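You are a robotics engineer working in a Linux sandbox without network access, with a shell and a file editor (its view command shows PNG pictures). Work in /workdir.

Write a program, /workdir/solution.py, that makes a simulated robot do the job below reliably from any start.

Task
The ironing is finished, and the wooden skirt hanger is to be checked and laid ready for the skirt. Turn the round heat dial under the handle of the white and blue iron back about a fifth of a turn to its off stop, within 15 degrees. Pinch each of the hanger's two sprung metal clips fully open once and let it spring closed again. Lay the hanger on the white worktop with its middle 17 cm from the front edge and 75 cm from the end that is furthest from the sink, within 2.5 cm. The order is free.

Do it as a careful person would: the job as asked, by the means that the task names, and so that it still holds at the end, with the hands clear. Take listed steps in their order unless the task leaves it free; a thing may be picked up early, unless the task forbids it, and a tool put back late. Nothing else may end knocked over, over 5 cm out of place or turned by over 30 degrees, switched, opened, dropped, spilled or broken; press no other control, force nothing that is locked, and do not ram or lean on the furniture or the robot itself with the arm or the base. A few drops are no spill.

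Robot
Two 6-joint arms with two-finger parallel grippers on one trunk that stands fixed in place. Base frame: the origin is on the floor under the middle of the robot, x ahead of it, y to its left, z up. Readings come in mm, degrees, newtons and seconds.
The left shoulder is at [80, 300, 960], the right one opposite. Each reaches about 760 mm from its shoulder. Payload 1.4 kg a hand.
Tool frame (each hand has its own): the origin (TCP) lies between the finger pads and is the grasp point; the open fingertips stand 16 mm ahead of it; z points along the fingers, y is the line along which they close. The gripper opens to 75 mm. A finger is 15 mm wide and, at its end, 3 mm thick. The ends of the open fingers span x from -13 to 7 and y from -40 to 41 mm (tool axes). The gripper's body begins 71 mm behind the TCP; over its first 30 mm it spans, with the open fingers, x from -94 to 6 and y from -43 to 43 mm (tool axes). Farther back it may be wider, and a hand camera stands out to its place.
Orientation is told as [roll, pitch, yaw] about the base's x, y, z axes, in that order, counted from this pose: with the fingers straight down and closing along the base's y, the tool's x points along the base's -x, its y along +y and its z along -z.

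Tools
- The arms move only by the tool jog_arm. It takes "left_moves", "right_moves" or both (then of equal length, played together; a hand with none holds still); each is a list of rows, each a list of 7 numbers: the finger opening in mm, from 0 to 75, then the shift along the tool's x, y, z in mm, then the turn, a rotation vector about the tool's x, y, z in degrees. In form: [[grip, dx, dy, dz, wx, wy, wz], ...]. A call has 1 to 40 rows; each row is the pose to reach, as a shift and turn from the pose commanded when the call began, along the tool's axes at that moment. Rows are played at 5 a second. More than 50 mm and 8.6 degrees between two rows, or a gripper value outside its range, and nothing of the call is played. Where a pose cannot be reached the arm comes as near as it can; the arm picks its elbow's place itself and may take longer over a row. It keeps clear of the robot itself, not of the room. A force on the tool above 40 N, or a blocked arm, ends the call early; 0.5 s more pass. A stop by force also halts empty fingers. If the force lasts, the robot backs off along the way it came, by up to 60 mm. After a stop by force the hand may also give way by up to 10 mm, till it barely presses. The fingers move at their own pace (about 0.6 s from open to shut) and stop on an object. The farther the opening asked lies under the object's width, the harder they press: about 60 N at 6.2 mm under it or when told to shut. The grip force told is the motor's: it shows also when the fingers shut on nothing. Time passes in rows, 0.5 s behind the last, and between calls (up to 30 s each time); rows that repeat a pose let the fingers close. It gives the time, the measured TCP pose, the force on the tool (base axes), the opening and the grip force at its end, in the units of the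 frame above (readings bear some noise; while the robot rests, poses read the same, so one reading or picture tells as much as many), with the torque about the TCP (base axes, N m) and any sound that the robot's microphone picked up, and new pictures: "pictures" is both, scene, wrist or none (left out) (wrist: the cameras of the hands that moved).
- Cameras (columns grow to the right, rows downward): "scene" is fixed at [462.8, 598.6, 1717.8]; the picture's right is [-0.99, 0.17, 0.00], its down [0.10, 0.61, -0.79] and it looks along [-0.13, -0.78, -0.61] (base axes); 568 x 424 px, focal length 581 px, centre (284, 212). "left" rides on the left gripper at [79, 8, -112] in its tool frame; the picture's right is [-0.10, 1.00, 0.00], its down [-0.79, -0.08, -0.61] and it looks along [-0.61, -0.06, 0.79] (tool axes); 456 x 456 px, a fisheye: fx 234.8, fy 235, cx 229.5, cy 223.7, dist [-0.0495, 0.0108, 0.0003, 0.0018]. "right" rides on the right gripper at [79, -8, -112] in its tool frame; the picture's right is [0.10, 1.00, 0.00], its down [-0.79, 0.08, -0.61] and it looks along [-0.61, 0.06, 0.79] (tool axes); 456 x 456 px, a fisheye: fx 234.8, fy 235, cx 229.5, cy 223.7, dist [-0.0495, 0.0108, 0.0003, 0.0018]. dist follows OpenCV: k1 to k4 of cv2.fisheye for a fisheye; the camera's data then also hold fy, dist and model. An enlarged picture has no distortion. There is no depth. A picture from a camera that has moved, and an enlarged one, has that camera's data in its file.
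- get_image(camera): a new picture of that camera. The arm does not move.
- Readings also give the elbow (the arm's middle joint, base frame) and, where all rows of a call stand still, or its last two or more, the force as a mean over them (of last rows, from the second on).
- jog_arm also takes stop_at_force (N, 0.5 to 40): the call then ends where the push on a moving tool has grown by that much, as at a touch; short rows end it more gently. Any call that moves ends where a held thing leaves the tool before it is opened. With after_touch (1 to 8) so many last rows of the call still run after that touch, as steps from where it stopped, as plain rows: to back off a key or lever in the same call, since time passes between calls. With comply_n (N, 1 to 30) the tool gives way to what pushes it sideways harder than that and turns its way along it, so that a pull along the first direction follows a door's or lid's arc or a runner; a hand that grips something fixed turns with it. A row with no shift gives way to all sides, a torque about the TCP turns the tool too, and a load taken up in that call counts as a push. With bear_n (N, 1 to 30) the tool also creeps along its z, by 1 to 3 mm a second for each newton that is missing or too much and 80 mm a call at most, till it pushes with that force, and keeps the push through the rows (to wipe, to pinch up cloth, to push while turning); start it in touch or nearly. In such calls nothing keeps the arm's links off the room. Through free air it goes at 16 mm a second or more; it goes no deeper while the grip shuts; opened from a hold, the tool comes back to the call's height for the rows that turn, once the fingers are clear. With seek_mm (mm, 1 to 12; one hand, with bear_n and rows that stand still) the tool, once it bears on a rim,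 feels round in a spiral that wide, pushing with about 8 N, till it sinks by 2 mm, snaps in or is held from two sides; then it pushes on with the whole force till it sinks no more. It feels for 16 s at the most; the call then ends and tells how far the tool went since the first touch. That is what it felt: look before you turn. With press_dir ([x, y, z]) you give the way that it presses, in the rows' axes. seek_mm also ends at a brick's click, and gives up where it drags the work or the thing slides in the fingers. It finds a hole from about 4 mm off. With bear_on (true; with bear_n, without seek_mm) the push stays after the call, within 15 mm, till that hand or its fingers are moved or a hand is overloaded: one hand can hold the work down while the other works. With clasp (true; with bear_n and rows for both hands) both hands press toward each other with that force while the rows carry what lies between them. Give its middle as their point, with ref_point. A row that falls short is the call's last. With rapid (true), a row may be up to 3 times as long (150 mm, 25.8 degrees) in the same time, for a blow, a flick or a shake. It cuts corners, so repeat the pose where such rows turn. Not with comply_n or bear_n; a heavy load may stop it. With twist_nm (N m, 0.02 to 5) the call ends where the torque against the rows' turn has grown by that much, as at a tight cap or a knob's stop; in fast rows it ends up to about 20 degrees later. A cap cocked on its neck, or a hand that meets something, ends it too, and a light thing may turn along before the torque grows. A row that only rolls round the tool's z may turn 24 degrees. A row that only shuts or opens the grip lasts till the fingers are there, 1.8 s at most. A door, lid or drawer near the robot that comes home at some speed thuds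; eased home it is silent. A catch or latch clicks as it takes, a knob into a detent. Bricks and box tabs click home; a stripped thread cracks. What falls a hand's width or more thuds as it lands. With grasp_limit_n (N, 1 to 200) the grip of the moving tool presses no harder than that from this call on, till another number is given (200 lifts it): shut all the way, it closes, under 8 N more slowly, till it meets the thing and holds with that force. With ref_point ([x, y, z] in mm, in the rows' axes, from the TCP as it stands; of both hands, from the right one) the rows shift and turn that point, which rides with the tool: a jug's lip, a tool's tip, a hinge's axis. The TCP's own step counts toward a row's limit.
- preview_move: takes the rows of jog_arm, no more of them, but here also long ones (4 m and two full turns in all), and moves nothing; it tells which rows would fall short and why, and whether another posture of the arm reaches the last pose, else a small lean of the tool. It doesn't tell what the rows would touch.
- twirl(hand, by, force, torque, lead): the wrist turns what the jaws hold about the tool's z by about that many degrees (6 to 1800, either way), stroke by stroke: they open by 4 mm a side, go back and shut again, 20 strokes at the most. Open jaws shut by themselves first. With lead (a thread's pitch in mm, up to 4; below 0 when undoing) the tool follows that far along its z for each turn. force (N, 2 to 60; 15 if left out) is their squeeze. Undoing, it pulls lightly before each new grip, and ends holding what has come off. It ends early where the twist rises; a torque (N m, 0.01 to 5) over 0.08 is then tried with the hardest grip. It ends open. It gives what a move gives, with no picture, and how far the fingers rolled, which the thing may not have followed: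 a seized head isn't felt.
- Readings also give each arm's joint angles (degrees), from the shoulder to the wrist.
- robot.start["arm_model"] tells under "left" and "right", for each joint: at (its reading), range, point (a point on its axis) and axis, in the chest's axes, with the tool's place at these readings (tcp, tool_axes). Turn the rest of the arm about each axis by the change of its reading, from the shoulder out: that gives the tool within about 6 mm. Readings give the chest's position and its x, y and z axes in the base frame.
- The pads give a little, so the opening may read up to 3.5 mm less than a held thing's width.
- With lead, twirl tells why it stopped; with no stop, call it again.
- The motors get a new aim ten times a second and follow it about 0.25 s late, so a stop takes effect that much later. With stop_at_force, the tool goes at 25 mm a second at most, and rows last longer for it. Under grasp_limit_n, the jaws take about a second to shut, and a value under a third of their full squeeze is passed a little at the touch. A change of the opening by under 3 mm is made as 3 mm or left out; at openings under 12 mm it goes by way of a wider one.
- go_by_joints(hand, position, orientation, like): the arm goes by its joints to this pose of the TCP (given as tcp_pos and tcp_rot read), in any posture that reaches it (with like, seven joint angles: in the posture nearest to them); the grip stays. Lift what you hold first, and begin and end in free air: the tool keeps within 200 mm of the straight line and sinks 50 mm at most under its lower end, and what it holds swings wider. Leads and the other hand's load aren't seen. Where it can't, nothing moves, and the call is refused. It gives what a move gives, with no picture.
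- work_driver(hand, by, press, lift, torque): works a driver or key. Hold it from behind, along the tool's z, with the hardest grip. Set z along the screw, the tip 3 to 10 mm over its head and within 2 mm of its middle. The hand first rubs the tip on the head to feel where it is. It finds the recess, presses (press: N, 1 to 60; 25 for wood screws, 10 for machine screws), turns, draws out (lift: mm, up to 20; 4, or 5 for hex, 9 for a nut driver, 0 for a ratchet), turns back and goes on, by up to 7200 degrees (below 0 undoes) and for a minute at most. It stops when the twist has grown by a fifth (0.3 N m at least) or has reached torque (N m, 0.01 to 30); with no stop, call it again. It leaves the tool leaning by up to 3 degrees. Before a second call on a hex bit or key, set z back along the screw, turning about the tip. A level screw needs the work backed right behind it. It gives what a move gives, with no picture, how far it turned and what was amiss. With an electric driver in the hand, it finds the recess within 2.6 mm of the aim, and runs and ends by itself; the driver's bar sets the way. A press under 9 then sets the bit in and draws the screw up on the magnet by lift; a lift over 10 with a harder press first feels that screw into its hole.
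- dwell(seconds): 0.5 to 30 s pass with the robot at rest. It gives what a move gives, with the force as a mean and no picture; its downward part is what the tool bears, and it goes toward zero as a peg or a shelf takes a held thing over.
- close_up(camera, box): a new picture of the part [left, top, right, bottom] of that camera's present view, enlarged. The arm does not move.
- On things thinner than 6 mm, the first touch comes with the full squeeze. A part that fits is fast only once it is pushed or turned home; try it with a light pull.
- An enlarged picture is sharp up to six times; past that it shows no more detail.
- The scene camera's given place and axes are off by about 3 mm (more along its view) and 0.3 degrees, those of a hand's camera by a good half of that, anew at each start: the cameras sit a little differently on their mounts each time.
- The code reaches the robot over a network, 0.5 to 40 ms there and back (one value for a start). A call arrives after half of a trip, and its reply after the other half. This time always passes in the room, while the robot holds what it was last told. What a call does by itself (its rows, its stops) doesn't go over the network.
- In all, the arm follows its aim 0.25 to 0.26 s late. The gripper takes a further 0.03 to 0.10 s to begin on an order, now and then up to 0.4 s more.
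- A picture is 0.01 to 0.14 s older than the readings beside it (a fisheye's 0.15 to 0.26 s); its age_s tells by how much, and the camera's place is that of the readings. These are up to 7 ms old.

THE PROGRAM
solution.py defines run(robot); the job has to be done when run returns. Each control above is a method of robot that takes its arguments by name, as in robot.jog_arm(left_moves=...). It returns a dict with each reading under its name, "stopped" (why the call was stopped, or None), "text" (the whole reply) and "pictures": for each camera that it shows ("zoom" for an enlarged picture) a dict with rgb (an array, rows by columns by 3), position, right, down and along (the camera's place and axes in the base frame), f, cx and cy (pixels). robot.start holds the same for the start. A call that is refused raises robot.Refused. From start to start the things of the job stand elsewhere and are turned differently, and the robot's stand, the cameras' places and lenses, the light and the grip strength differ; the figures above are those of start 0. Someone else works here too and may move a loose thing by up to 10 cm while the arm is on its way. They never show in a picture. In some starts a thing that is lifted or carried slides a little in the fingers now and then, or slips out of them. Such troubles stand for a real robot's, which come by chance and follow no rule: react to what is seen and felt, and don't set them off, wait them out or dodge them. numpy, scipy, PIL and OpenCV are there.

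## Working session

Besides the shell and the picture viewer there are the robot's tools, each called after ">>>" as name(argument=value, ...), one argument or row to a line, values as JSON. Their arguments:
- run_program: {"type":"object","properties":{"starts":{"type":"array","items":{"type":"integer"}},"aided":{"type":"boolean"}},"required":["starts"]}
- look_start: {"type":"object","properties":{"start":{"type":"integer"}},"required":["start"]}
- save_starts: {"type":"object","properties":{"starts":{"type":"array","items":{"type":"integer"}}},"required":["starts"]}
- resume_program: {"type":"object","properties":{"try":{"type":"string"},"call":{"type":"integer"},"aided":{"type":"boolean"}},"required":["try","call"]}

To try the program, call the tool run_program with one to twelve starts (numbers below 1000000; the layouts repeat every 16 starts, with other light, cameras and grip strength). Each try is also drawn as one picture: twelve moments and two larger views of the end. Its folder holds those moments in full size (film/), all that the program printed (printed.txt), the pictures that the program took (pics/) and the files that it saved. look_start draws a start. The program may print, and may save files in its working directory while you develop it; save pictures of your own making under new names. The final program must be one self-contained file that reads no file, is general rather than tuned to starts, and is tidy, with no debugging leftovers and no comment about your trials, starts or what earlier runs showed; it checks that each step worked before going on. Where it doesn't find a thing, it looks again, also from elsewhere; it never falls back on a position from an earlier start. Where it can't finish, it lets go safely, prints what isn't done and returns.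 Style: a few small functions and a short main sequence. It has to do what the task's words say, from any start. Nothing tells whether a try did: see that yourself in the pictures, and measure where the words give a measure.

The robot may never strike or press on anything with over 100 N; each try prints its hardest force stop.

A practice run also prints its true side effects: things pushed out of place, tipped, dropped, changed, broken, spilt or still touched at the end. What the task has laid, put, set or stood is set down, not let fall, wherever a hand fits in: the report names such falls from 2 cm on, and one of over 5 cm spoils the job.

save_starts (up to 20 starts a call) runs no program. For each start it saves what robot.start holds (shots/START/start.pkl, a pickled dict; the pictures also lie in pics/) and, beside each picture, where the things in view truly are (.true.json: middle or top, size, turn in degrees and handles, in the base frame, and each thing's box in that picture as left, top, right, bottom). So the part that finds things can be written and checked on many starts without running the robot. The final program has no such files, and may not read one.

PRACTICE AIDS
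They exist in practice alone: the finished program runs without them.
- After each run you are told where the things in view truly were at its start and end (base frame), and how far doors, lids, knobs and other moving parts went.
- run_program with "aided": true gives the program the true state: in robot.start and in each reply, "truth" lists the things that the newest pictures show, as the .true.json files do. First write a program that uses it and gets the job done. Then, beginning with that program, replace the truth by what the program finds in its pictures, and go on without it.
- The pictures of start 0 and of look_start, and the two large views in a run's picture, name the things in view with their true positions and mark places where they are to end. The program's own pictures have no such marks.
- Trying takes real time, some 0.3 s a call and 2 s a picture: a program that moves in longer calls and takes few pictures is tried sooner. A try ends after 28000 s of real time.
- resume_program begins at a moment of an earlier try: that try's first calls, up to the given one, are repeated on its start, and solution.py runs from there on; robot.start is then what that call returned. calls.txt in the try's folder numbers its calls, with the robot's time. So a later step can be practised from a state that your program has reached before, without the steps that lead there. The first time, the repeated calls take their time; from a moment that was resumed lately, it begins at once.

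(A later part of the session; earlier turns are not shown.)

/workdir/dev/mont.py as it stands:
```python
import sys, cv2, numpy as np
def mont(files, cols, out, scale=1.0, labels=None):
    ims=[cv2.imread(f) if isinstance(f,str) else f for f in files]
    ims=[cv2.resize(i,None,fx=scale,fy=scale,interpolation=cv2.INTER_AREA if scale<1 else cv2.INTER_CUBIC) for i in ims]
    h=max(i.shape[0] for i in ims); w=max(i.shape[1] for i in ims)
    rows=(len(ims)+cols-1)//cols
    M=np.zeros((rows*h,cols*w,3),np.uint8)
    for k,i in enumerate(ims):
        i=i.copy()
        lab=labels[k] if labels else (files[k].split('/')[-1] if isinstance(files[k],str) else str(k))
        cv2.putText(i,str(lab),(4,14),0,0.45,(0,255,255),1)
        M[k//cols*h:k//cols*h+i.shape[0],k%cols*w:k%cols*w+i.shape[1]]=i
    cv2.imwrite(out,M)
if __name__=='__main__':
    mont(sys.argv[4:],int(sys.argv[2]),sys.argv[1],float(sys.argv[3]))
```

```bash
cd /workdir && ls -la . src dev runs && cat dev/mk.sh
```

```text
.:
total 68
drwxr-xr-x  9 agent agent  4096 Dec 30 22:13 .
drwxr-xr-x 22 root  root   4096 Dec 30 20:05 ..
drwxr-xr-x  2 agent agent  4096 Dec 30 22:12 __pycache__
drwxr-xr-x  2 agent agent  4096 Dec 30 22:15 dev
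drwxr-xr-x  2 agent agent  4096 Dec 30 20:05 pics
drwxr-xr-x 19 agent agent  4096 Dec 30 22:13 runs
drwxr-xr-x 18 agent agent  4096 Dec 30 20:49 shots
-rw-r--r--  1 agent agent 22911 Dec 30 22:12 solution.py
drwxr-xr-x  2 agent agent  4096 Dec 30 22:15 src
drwxr-xr-x  3 agent agent  4096 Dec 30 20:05 start0

dev:
total 36728
drwxr-xr-x 2 agent agent     4096 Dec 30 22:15 .
drwxr-xr-x 9 agent agent     4096 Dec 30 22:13 ..
-rw-r--r-- 1 agent agent     4230 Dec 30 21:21 core0.py
-rw-r--r-- 1 agent agent 28752912 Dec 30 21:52 dialobs.pkl
-rw-r--r-- 1 agent agent     1198 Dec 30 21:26 dm.py
-rw-r--r-- 1 agent agent       75 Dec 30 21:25 fr.py
-rw-r--r-- 1 agent agent     1656 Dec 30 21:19 kin.py
-rw-r--r-- 1 agent agent     1549 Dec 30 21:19 lib.py
-rw-r--r-- 1 agent agent   872477 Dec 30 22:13 m.png
-rw-r--r-- 1 agent agent  3192507 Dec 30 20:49 m0.png
-rw-r--r-- 1 agent agent  3199054 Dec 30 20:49 m1.png
-rw-r--r-- 1 agent agent  1476318 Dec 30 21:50 m2.png
-rwxr-xr-x 1 agent agent      179 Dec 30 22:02 mk.sh
-rw-r--r-- 1 agent agent      817 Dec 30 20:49 mont.py
-rw-r--r-- 1 agent agent     1161 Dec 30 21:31 sph.py
-rw-r--r-- 1 agent agent     1168 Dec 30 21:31 t1.py
-rw-r--r-- 1 agent agent      584 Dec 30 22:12 t10.py
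-rw-r--r-- 1 agent agent      812 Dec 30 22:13 t11.py
-rw-r--r-- 1 agent agent      959 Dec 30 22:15 t12.py
-rw-r--r-- 1 agent agent     1611 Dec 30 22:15 t13.py
-rw-r--r-- 1 agent agent     1210 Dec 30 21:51 t2.py
-rw-r--r-- 1 agent agent      674 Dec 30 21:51 t3.py
-rw-r--r-- 1 agent agent     1514 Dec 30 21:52 t4.py
-rw-r--r-- 1 agent agent     1412 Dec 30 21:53 t5.py
-rw-r--r-- 1 agent agent     1086 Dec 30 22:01 t6.py
-rw-r--r-- 1 agent agent      496 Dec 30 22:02 t7.py
-rw-r--r-- 1 agent agent      813 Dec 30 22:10 t8.py
-rw-r--r-- 1 agent agent      426 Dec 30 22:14 t9.py
-rw-r--r-- 1 agent agent      603 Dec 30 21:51 use.py

runs:
total 76
drwxr-xr-x 19 agent agent 4096 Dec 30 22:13 .
drwxr-xr-x  9 agent agent 4096 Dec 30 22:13 ..
drwxr-xr-x  4 agent agent 4096 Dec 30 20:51 002_start0
drwxr-xr-x  4 agent agent 4096 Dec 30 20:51 002_start2
drwxr-xr-x  3 agent agent 4096 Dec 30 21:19 003_start9
drwxr-xr-x  4 agent agent 4096 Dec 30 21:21 004_start3
drwxr-xr-x  4 agent agent 4096 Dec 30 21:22 005_start3
drwxr-xr-x  4 agent agent 4096 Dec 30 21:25 006_start3
drwxr-xr-x  4 agent agent 4096 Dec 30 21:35 007_start1
drwxr-xr-x  4 agent agent 4096 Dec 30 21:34 007_start11
drwxr-xr-x  4 agent agent 4096 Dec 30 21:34 007_start14
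drwxr-xr-x  4 agent agent 4096 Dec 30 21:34 007_start2
drwxr-xr-x  4 agent agent 4096 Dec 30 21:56 008_start3
drwxr-xr-x  4 agent agent 4096 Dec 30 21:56 008_start6
drwxr-xr-x  4 agent agent 4096 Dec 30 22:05 009_start2
drwxr-xr-x  4 agent agent 4096 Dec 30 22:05 009_start6
drwxr-xr-x  4 agent agent 4096 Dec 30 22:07 010_start2
drwxr-xr-x  4 agent agent 4096 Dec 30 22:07 010_start6
drwxr-xr-x  4 agent agent 4096 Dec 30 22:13 011_start1

src:
total 44
drwxr-xr-x 2 agent agent 4096 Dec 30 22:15 .
drwxr-xr-x 9 agent agent 4096 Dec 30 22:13 ..
-rw-r--r-- 1 agent agent 1173 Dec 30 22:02 05_dbg.py
-rw-r--r-- 1 agent agent 3242 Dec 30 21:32 10_base.py
-rw-r--r-- 1 agent agent 6166 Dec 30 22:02 20_arm.py
-rw-r--r-- 1 agent agent 1466 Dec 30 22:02 30_iron.py
-rw-r--r-- 1 agent agent 5482 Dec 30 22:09 32_dial.py
-rw-r--r-- 1 agent agent 3748 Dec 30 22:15 40_hanger.py
-rw-r--r-- 1 agent agent  897 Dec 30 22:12 45_carry.py
#!/bin/bash
# usage: dev/mk.sh < run_part   (assembles solution.py from src parts + stdin)
cd /workdir; cat $(ls src/[0-8]*.py) - > solution.py; python3 -m py_compile solution.py
```

```bash
cd /workdir && for f in src/05_dbg.py src/10_base.py src/20_arm.py src/30_iron.py; do echo "#### $f"; cat $f; done
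```

```text
#### src/05_dbg.py
import pickle as _pk, numpy as _np
_np.set_printoptions(precision=1,suppress=True,linewidth=170)
class DBG:
    verbose=False
    @staticmethod
    def reply(arm,o):
        DBG.last=o
        ex=[t for t in o['text'].split('\n') if not t.startswith(('time_s','left_','right_','chest','right joints','left joints'))]
        if ex: print('TEXT',ex)
    @staticmethod
    def settle(arm,pos,rot):
        if DBG.verbose: print('   err',arm.pos-pos,'%.1f'%_np.linalg.norm(arm.pos-pos),'dq',_np.array2string(arm.q-arm.goal(pos,rot,arm.q),precision=2),'bias',_np.array2string(arm.bias,precision=2))
    @staticmethod
    def save(name,obj): _pk.dump(obj,open(name+'.pkl','wb'))
def truth(o): return {t['name']:t for t in o['truth']}
def _dial(arm,dial,iron,angle):
    o=DBG.last; t=''
    if 'truth' in o and 'steam iron heat dial' in truth(o): T=truth(o)['steam iron heat dial']; t='true %s %s'%(T['now'],T['pivot'])
    print('nib',(arm.pos+arm.rot@NIB-dial)@iron,'rot',turn_of(arm.rot@stylus_axes(iron).T),'dial',dial,'ang',angle and round(angle,1),'n',len(DBG.fit[0]),'res %.1f'%abs(DBG.fit[1][:6]).max(),'J456',arm.q[3:].round(),'F',o['right_ft_force'],t)
DBG.dial=_dial
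#### src/10_base.py
import cv2
import numpy as np
from scipy.ndimage import gaussian_filter1d, map_coordinates
from scipy.optimize import least_squares
from scipy.spatial.transform import Rotation

X, Y, Z = np.eye(3)
TOP = 910.0                                 # height of the worktop


class Trouble(Exception):
    """A step did not work."""


# ---------------------------------------------------------------- geometry

def unit(v):
    return np.asarray(v, float) / np.linalg.norm(v)


def spin(vector):
    """Rotation matrix of a rotation vector in degrees."""
    return Rotation.from_rotvec(np.asarray(vector, float), degrees=True).as_matrix()


def turn_of(matrix):
    return Rotation.from_matrix(matrix).as_rotvec(degrees=True)


def project(pic, points):
    """Pixels at which a picture shows points of the base frame."""
    d = np.asarray(points, float) - pic["position"]
    x, y, z = d @ pic["right"], d @ pic["down"], d @ pic["along"]
    if pic.get("model") == "fisheye":
        r = np.hypot(x, y) + 1e-9
        t = np.arctan2(r, z)
        scale = t * np.polyval([*pic["dist"][::-1], 1], t * t) / r
    else:
        scale = 1 / np.maximum(z, 1e-3)
    return np.stack([pic["cx"] + pic["f"] * x * scale, pic["cy"] + pic.get("fy", pic["f"]) * y * scale], -1)


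def rays(pic, pixels):
    """Unit lines of sight through pixels."""
    xy = (np.asarray(pixels, float) - [pic["cx"], pic["cy"]]) / [pic["f"], pic.get("fy", pic["f"])]
    z = np.ones_like(xy[..., :1])
    if pic.get("model") == "fisheye":
        r = t = np.linalg.norm(xy, axis=-1, keepdims=True) + 1e-9
        for _ in range(8):
            t = r / np.polyval([*pic["dist"][::-1], 1], t * t)
        xy, z = xy * np.sin(t) / r, np.cos(t)
    d = xy[..., :1] * pic["right"] + xy[..., 1:] * pic["down"] + z * pic["along"]
    return d / np.linalg.norm(d, axis=-1, keepdims=True)


def on_plane(pic, pixels, point, normal=Z):
    """Where the lines of sight through pixels meet a plane."""
    d = rays(pic, pixels)
    return pic["position"] + d * ((point - pic["position"]) @ normal / (d @ normal))[..., None]


def sample(image, pixels):
    return map_coordinates(image, [pixels[..., 1], pixels[..., 0]], order=1, cval=0.0)


def blobs(mask, least):
    """The pixels of each connected part of a mask, the largest part first."""
    _, labels, stats, _ = cv2.connectedComponentsWithStats(mask.astype(np.uint8))
    order = 1 + np.argsort(-stats[1:, 4])
    return [np.argwhere(labels == k)[:, ::-1].astype(float) for k in order if stats[k, 4] >= least]


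def channels(pic, blur=0.7):
    return cv2.GaussianBlur(pic["rgb"].astype(np.float32), (0, 0), blur).transpose(2, 0, 1)


def enlarge(robot, camera, pic, points):
    """A new, enlarged picture of the given points."""
    height, width = pic["rgb"].shape[:2]
    size = np.array([width, height])
    pixels = project(pic, points)
    half = size * np.clip((np.ptp(pixels, axis=0) / size).max(), 1 / 6, 0.9) / 2
    middle = np.clip((pixels.min(0) + pixels.max(0)) / 2, half, size - half)
    box = [int(v) for v in (*(middle - half), *(middle + half))]
    return robot.close_up(camera=camera, box=box)["pictures"]["zoom"]


def picture(robot, camera):
    return robot.get_image(camera=camera)["pictures"][camera]


#### src/20_arm.py
# -------------------------------------------------------------------- arms

JOINTS = [0, 1, 3, 4, 5, 6]                 # the third reading is a joint that these arms lack
STICTION = np.array([0.16, 0.58, 0.28, 0.25, 0.23, 0.15])     # degrees by which a moving joint trails


class Arm:
    """One arm: its kinematics, and moves that allow for the friction in its joints."""

    def __init__(self, robot, side):
        model, chest = robot.start["arm_model"][side], np.array(robot.start["chest position"])
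        self.robot, self.side, self.grip = robot, side, 75.0
        self.zero, self.range, self.axes = (np.array(model[k])[JOINTS] for k in ("at", "range", "axis"))
        self.points = np.array(model["point"])[JOINTS] + chest
        self.home = np.array(model["tcp"]) + chest, spin(turn_of(np.array(model["tool_axes"]).T))
        self.read(robot.start)
        self.aim, self.bias = self.q.copy(), np.zeros(6)

    def read(self, reply):
        self.pos = np.array(reply[f"{self.side}_tcp_pos"])
        angles = reply[f"{self.side}_tcp_rot"]
        self.rot = Rotation.from_euler("xyz", angles, degrees=True).as_matrix() * [-1, 1, -1]
        self.width = reply[f"{self.side}_grip_width"]
        self.q = self.solve(self.pos, self.rot, np.array(reply[f"{self.side}_joint angles"])[JOINTS])[0]

    def pose(self, q):
        """Position and axes of the tool at these joint angles, and the Jacobian there."""
        rot, shift, points, axes = np.eye(3), np.zeros(3), [], []
        for point, axis, step in zip(self.points, self.axes, spin(self.axes * (q - self.zero)[:, None])):
            points.append(rot @ point + shift)
            axes.append(rot @ axis)
            shift, rot = shift + rot @ (point - step @ point), rot @ step
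        pos = rot @ self.home[0] + shift
        return pos, rot @ self.home[1], np.vstack([np.radians(np.cross(axes, pos - points).T), np.transpose(axes)])

    def solve(self, pos, rot, q=(0, 40, 90, 20, 90, 0)):
        """Joint angles for a pose, and whether they reach it."""
        q = np.array(q, float)
        for _ in range(40):
            here, axes, jacobian = self.pose(q)
            error = np.r_[pos - here, turn_of(rot @ axes.T)]
            if np.linalg.norm(error) < 0.01:
                break
            step = np.linalg.solve(jacobian.T @ jacobian + 1e-3 * np.eye(6), jacobian.T @ error)
            q = np.clip(q + step / max(1, abs(step).max() / 20), *self.range.T)
        return q, np.linalg.norm(error) < 0.5

    def slack(self, pos, rot):
        """Degrees left to the nearest joint limit at a pose, or -1 out of reach."""
        q, reached = self.solve(pos, rot)
        return abs(self.range - q[:, None]).min() if reached else -1

    def send(self, aims, **options):
        """Play joint aims as rows."""
        for first in range(0, len(aims), 40):
            part = aims[first:first + 40]
            pos, rot, _ = self.pose(self.aim)
            rows = [[self.grip, *(rot.T @ (p - pos)).tolist(), *turn_of(rot.T @ r).tolist()]
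                    for p, r, _ in map(self.pose, part)]
            reply = self.robot.jog_arm(**{f"{self.side}_moves": rows}, **options)
            self.read(reply)
            self.aim = part[-1]
            DBG.reply(self, reply)
            if reply["stopped"] or np.linalg.norm(self.pos - self.pose(self.aim)[0]) > 35:
                self.aim, self.bias = self.q.copy(), np.zeros(6)
                raise Trouble(f"the {self.side} arm was held up ({reply['stopped']})")

    def follow(self, path, learn=True):
        """Go through joint angles, leading each joint by what it trails."""
        lead, last, aims = np.clip(self.aim - self.q - self.bias, -STICTION, STICTION), self.q, []
        for q in path:
            moving = abs(q - last) > 0.04
            lead = np.where(moving, np.sign(q - last) * STICTION, lead)
            last = np.where(moving, q, last)
            aims.append(np.clip(last + lead + self.bias, *(self.range + [0.3, -0.3]).T))
        self.send(aims + aims[-1:])
        if learn:
            self.bias = np.clip(self.bias + 0.3 * (last - self.q), -2, 2)

    def goal(self, pos, rot, near=None):
        q, reached = self.solve(pos, rot) if near is None else self.solve(pos, rot, near)
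        if not reached:
            raise Trouble(f"a pose is out of the {self.side} arm's reach")
        return q

    def swing(self, q):
        """Go to joint angles by turning all joints evenly."""
        poses = [self.pose(v) for v in np.linspace(self.q, q, 21)]
        pace = max(max(np.linalg.norm(a[0] - b[0]) / 25, np.linalg.norm(turn_of(a[1] @ b[1].T)) / 5)
                   for a, b in zip(poses, poses[1:]))
        self.follow(self.q + (q - self.q) * eased(20 * pace)[:, None])

    def slide(self, places, rot=None, step=15, learn=True):
        """Go through one or more places along straight lines, by about `step` mm a row."""
        turn = np.zeros(3) if rot is None else turn_of(rot @ self.rot.T)
        path, start = [self.q], self.pos
        for end in np.atleast_2d(places):
            for t in eased(max(np.linalg.norm(end - start) / step, np.linalg.norm(turn) / min(4, step))):
                path.append(self.goal(start + t * (end - start), spin((t - 1) * turn) @ (self.rot if rot is None else rot), path[-1]))
            start, turn = end, np.zeros(3)
        self.follow(path[1:], learn)

    def settle(self, pos, rot, within=1.0, step=15):
        """Slide to a pose and correct till the readings agree with it."""
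        for _ in range(6):
            self.slide(pos, rot, step)
            DBG.settle(self, pos, rot)
            if np.linalg.norm(self.pos - pos) < within:
                break

    def fingers(self, opening, limit=200):
        """Open or shut the fingers with the arm at rest; gives their measured opening."""
        self.grip = float(opening)
        self.send([self.aim] * 4, grasp_limit_n=limit)
        return self.width


def eased(rows):
    """Fractions of a move, row by row, that begin and end slowly."""
    rows = int(np.ceil(rows))
    steps = np.r_[0.5, np.ones(max(rows - 1, 0)), 0.6, 0.3]
    return np.cumsum(steps) / steps.sum()


#### src/30_iron.py
# ---------------------------------------------------------------- the iron
# Its frame: the origin is the middle of the dial's face; seen from the handle, x points to
# the right, y up to the iron's tip and z out of the dial. It stands on its heel.

IRON_LEAN = 9.0                             # degrees by which the dial faces downward
DIAL_HEIGHT = 108.3
TANK_SEEN = np.array([-18.9, 16.3, -20.6])   # middle of the blue tank as it shows from the side
BUTTON = np.array([0.0, 55.5, 71.0])        # middle of the blue steam button on the handle


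def blueness(pic):
    r, g, b = channels(pic)
    return (np.minimum(g, b) - r) / (np.maximum(g, b) + 15) * (b > 0.8 * g)


def iron_axes(yaw):
    return spin(yaw * Z) @ np.column_stack([X, Z, -Y]) @ spin(IRON_LEAN * X)


def find_iron(pic):
    """The iron's frame from the blue tank and button in a scene picture, or None."""
    parts = blobs(blueness(pic) > 0.13, 8)
    if len(parts) < 2:
        return None
    offsets = [iron_axes(0) @ point for point in (TANK_SEEN, BUTTON)]
    tank, button = (on_plane(pic, part.mean(0), (TOP + DIAL_HEIGHT + offset[2]) * Z)
                    for part, offset in zip(parts, offsets))
    seen, known = button - tank, offsets[1] - offsets[0]
    if abs(np.linalg.norm(seen) - np.linalg.norm(known)) > 20:
        return None
    yaw = np.degrees(np.arctan2(seen[1], seen[0]) - np.arctan2(known[1], known[0]))
    return tank - spin(yaw * Z) @ offsets[0], iron_axes(yaw)
```

```bash
cd /workdir && for f in src/32_dial.py src/40_hanger.py src/45_carry.py; do echo "#### $f"; cat $f; done; cat dev/use.py dev/lib.py
```

```text
#### src/32_dial.py


MARKS = np.array([[-0.5, 53.6, 67.8], [-27.1, 113.3, -39.8], [-34.3, -70.4, -19.5]])   # button; tank's near corners
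DISC, DISC_THICK, RIB_HIGH = 23.9, 2.5, 7.1  # radius and thickness of the dial; height of its rib
NIB = np.array([-5.0, 3.0, 16.0])           # the corner of the shut fingers that works the rib (tool axes)


def landmarks(pic, dial, iron):
    """Pixels of the steam button and the tank's two near corners in a hand picture."""
    parts = blobs(blueness(pic) > 0.13, 100)
    if len(parts) < 2:
        return None
    flat = [(on_plane(pic, part, dial - 15 * iron[:, 2], iron[:, 2]) - dial) @ iron for part in parts[:4]]
    button = int(np.argmax([f.mean(0) @ [1, 1, 0] for f in flat]))
    tank, flat = (np.vstack([v for k, v in enumerate(values[:4]) if k != button]) for values in (parts, flat))
    reach = flat @ np.transpose([unit([-0.5, 1, 0]), unit([-1, -1, 0])])
    weights = np.exp(reach - reach.max(0))
    return np.vstack([parts[button].mean(0), (weights / weights.sum(0)).T @ tank])


def rim_pixels(pic, dial, iron):
    """Pixels on the dial's outline against the blue tank, and the height of each over its face."""
    radial = spin(np.arange(0, 360, 4)[:, None] * Z) @ X @ iron.T
    height = np.where(radial @ (pic["position"] - dial) > 0, -DISC_THICK, 0)
    steps = DISC + np.linspace(-4, 4, 81)
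    pixels = project(pic, dial + radial[:, None] * steps[:, None] + height[:, None, None] * iron[:, 2])
    blue = sample(blueness(pic), pixels)
    good = (blue[:, :8].max(1) < 0.05) & (blue[:, -8:].min(1) > 0.13)
    edge = gaussian_filter1d(np.minimum(blue, 0.25), 2, order=1).argmax(1)
    return pixels[np.arange(len(edge)), edge][good], height[good]


def fit_iron(view, marks, dial, iron, zoom=None):
    """The iron's frame that best explains the landmarks and, if given, an enlarged dial; and the misfit."""
    pixels, height = rim_pixels(zoom, dial, iron) if zoom else (np.zeros((0, 2)), np.zeros(0))

    def misfit(v):
        origin, axes = dial + v[:3], spin(v[3:]) @ iron
        rim = (on_plane(zoom or view, pixels, origin + height[:, None] * axes[:, 2], axes[:, 2]) - origin) @ axes
        return np.r_[((project(view, origin + MARKS @ axes.T) - marks) / [[1], [1], [2]]).ravel(),
                     np.hypot(rim[:, 0], rim[:, 1]) - DISC, v[3:] / 5]
    fit = least_squares(misfit, np.zeros(6), loss="soft_l1")
    DBG.fit = pixels, fit.fun
    return dial + fit.x[:3], spin(fit.x[3:]) @ iron, abs(fit.fun[:6]).max()


def dial_angle(zoom, dial, iron):
    """Degrees that the dial stands from off, by its red mark; None if that is hidden."""
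    r, g, b = channels(zoom)
    for part in blobs(r > 1.6 * np.maximum(g, b) + 10, 30):
        x, y, _ = (on_plane(zoom, part.mean(0), dial + RIB_HIGH * iron[:, 2], iron[:, 2]) - dial) @ iron
        if 10 < np.hypot(x, y) < 20:
            return np.degrees(np.arctan2(y, -x))
    return None


def see_dial(robot, dial, iron):
    """The iron's frame and the dial's angle, from the right hand's camera."""
    view = picture(robot, "right")
    marks = landmarks(view, dial, iron)
    if marks is None:
        raise Trouble("the hand camera does not show the iron")
    dial, iron, _ = fit_iron(view, marks, dial, iron)
    zoom = enlarge(robot, "right", view, dial + 35 * np.vstack([iron.T[:2], -iron.T[:2]]))
    dial, iron, misfit = fit_iron(view, marks, dial, iron, zoom)
    if misfit > 4:
        raise Trouble("the hand camera does not show the iron clearly")
    return dial, iron, dial_angle(zoom, dial, iron)


def stylus_axes(iron, slant=42, rise=17):
    """Tool axes that reach in under the handle with the fingers' sloping edge along the dial."""
    return iron @ spin(-rise * Z) @ spin(slant * Y) @ np.column_stack([Z, -Y, X])


def move_nib(arm, dial, iron, places, **how):
    """Take the nib through places of the iron's frame. The wrist's readings lean, the arm's shifts do not."""
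    upright = iron_axes(np.degrees(np.arctan2(iron[1, 0], iron[0, 0])))
    rot = stylus_axes(iron)
    now = (arm.pos + rot @ NIB - dial) @ iron
    arm.slide(arm.pos + (np.array(places) - now) @ upright.T, rot, **how)


def turn_dial(robot, arm):
    """Stroke the red end of the dial's rib down to the stop with the shut fingers."""
    dial, iron = find_iron(picture(robot, "scene"))
    arm.fingers(0)
    q = arm.goal(dial + iron @ [-115, 45, 70], stylus_axes(iron, slant=36, rise=20))
    arm.swing(np.r_[q[0], arm.q[1:]])
    arm.swing(q)
    dial, iron, angle = see_dial(robot, dial, iron)
    DBG.dial(arm, dial, iron, angle)
    for depth in (4.5, 5.5, 3.5, 6.5, 2.5, None):
        move_nib(arm, dial, iron, [-55, 35, 12])
        dial, iron, angle = see_dial(robot, dial, iron)
        DBG.dial(arm, dial, iron, angle)
        if angle is not None and angle < 6 or depth is None:
            break
        start = np.array([2, 29, depth])
        for place in ([-15, 34, depth + 3], start, start, start):
            move_nib(arm, dial, iron, place, step=6)
            dial, iron, _ = see_dial(robot, dial, iron)
            DBG.dial(arm, dial, iron, _)
            if np.all(abs((arm.pos + arm.rot @ NIB - dial) @ iron - start) < [2, 4, 1.2]):
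                break
        move_nib(arm, dial, iron, [[1, 5, depth], [-8, -10, depth], [-14, -22, depth]], step=3, learn=False)
        move_nib(arm, dial, iron, [-30, 20, 10], step=5, learn=False)
    arm.swing(q)
    if angle is None or angle > 12:
        raise Trouble("the dial is not at its off stop")
#### src/40_hanger.py


# -------------------------------------------------------------- the hanger
# Its frame: the origin is the middle of the bar, y points to the hook and z out of the
# side that carries the clips' plates.

CLIP_AT, BAR_HEIGHT = 110.0, TOP + 6
MIDDLE = 7.0                                # from the bar's axis to the middle of the whole hanger
# Places along the bar where bare wood begins or ends, their heights over its axis, and their signs.
STATIONS = np.array([[-170, -150, -121, -99, 99, 121, 150, 170],
                     [4, 4, 9, 9, 9, 9, 4, 4], [1, -2, 4, -4, 4, -4, 2, -1]])


def plan_view(pic, centre, across, along, half=(450, 450), step=1.5):
    """A grid on a plane, how far its colour stands out as a wooden stripe, and its brightness."""
    a, b = (np.arange(-h, h, step) for h in half)
    grid = centre + a[:, None, None] * across + b[None, :, None] * along
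    pixels = project(pic, grid)
    r, g, b = channels(pic)
    wood = sample((r - b) * (g > 0.55 * r), pixels)
    return grid, cv2.morphologyEx(wood, cv2.MORPH_TOPHAT, np.ones((31, 31))), sample(r, pixels)


def match_bar(pic, point, along, normal, lean):
    """Slide the pattern of wood and clips along a stripe: the score, the bar's middle and its direction.

    `lean` is how many degrees the camera may truly be off its reading."""
    grid, wood, light = plan_view(pic, point, np.cross(normal, along), along, (60, 400))
    wood, light = wood[37:44].mean(0), light[37:44].mean(0)
    at = (grid[40] - point) @ along
    level = np.percentile(wood[abs(at) < 40], 75)
    total = 1.5 * np.cumsum((np.clip(wood / level, 0, 1) - 0.5) * (light > 45))
    eye = pic["position"] - point
    foot, up = eye @ along, unit(eye - along * (eye @ along))
    best = np.zeros(3)
    for reach in ([150, 6 * lean, 2.5 * lean], [5, lean, 0.5 * lean]):
        tries = best + np.mgrid[-1:1:101j, -1:1:21j, -1:1:21j].reshape(3, -1).T * reach
        shift, rise, tilt = tries.T[:, :, None]
        height = rise + STATIONS[0] * np.sin(np.radians(tilt)) + STATIONS[1]
        seen = foot + (shift + STATIONS[0] * np.cos(np.radians(tilt)) - foot) / (1 - height / (eye @ up))
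        score = np.interp(seen, at + 0.75, total) @ STATIONS[2] - (tries[:, 1:] ** 2 @ [0.02, 0.3]) / lean ** 2
        best = tries[score.argmax()]
    tilt = np.radians(best[2])
    return score.max(), point + best[0] * along + best[1] * up, along * np.cos(tilt) + up * np.sin(tilt)


def find_bar(pic, near, normal=Z, lean=0.2):
    """The middle and direction of the wooden bar, sought around a point of a plane; or None."""
    across = unit(np.cross(normal, X))
    grid, wood, _ = plan_view(pic, near, across, np.cross(normal, across))
    found = []
    for part in blobs(wood > 22, 250)[:8]:
        points = grid[tuple(part.astype(int).T[::-1])]
        spread, ways = np.linalg.eigh(np.cov(points.T))
        if spread[2] > 18 ** 2 and spread[1] < 11 ** 2:
            found.append(match_bar(pic, points.mean(0), ways[:, 2], normal, lean))
    score, centre, along = max(found, key=lambda f: f[0], default=(0, None, None))
    DBG.score = sorted([round(f[0]) for f in found])[::-1]
    return (centre, along) if score > 120 else None


def find_hanger(pic, near):
    """The frame of the hanger lying on the worktop, from a scene picture; or None."""
    bar = find_bar(pic, np.r_[near[:2], BAR_HEIGHT])
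    if bar is None:
        return None
    centre, along = bar[0], unit(bar[1] * [1, 1, 0])
    across = np.cross(Z, along)
    detail = [abs(np.diff(plan_view(pic, centre + 34 * side * across, across, along, (15, 25))[2])).mean()
              for side in (1, -1)]
    DBG.detail = detail
    return centre, spin(180 * Z * (detail[1] > detail[0])) @ np.column_stack([along, across, Z])
#### src/45_carry.py


GRIP_AT = 42.0                              # from the bar's middle to where it is gripped


def grip_pose(centre, back, lean):
    """The tool's pose on the bar, gripped on the `back` side of its middle with the fingers leaning forward."""
    rot = np.column_stack([back, np.cross(back, Z), -Z]) @ spin(-lean * Y)
    depth = -(rot @ [7, 0, 16])[2]
    return centre + GRIP_AT * back + (depth - 6) * Z, rot


def choose_grip(arm, lays):
    """The end of the bar (+1 or -1) and the lean at which the arm can take it in all these frames."""
    def merit(grip):
        poses = [grip_pose(centre, grip[0] * axes[:, 0], grip[1]) for centre, axes in lays]
        return min(8, *(arm.slack(pos + rise * Z, rot) for pos, rot in poses for rise in (0, 80)))
    grip = max(((end, lean) for lean in (20, 15, 25, 10, 30, 0) for end in (1, -1)), key=merit)
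    return grip if merit(grip) > 2 else None
import glob,sys,pickle
sys.path.insert(0,'/workdir/dev')
for f in sorted(glob.glob('/workdir/src/[0-8]*.py')): exec(compile(open(f).read(),f,'exec'))
from mont import mont
import lib
def draw(im,pic,P,c=(0,255,255),s=1,closed=False):
    cv2.polylines(im,[np.int32(((project(pic,P)+.5)*s-.5)*16)],closed,c,1,cv2.LINE_AA,4)
def dots(im,px,c=(0,0,255),s=1,r=1):
    for p in np.reshape(px,(-1,2)): cv2.circle(im,tuple(np.int32(((p+.5)*s-.5)*16).tolist()),r*16,c,-1,cv2.LINE_AA,4)
def bgr(pic,s=1): return cv2.resize(np.ascontiguousarray(pic['rgb'][:,:,::-1]),None,fx=s,fy=s,interpolation=cv2.INTER_CUBIC)
import json,pickle,cv2,numpy as np
def load(i):
    d=pickle.load(open(f'/workdir/shots/{i}/start.pkl','rb'))
    T={}
    for c in ['left','right','scene']:
        for t in json.load(open(f'/workdir/shots/{i}/pics/000_{c}.true.json'))['things']: T[t['name']]=t
    return d,T
def pic(path):
    p=json.load(open(path.replace('.png','.json')))
    p={k:(np.array(v) if isinstance(v,list) else v) for k,v in p.items()}
    p['rgb']=cv2.imread(path)[:,:,::-1].copy()
    return p
def proj(p,X):
    X=np.asarray(X,float); d=X-p['position']
    x,y,z=d@p['right'],d@p['down'],d@p['along']
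    if p.get('model')=='fisheye':
        r=np.hypot(x,y)+1e-9; t=np.arctan2(r,z); k=p['dist']
        td=t*(1+k[0]*t**2+k[1]*t**4+k[2]*t**6+k[3]*t**8)
        return np.stack([p['cx']+p['f']*td*x/r,p['cy']+p['fy']*td*y/r],-1)
    return np.stack([p['cx']+p['f']*x/z,p['cy']+p['f']*y/z],-1)
def rectify(p,o,u,v,w,h,s=1.0):
    a,b=np.meshgrid(np.arange(w)/s,np.arange(h)/s)
    X=np.array(o)+a[...,None]*np.array(u)+b[...,None]*np.array(v)
    m=proj(p,X).astype(np.float32)
    return cv2.remap(p['rgb'],m[...,0],m[...,1],cv2.INTER_LINEAR)
def truecam(i):
    d,T=load(i); p=dict(d['pictures']['scene'])
    r=[]
    for t in json.load(open(f'/workdir/shots/{i}/pics/000_scene.true.json'))['things']:
        if 'box' in t and t['name'] in ('steam iron heat dial','skirt hanger left clip','skirt hanger right clip'):
            b=np.array(t['box']); r.append((b[:2]+b[2:])/2-proj(p,t['centre']))
    r=np.mean(r,0); p['cx']+=r[0]; p['cy']+=r[1]
    return p,T
```

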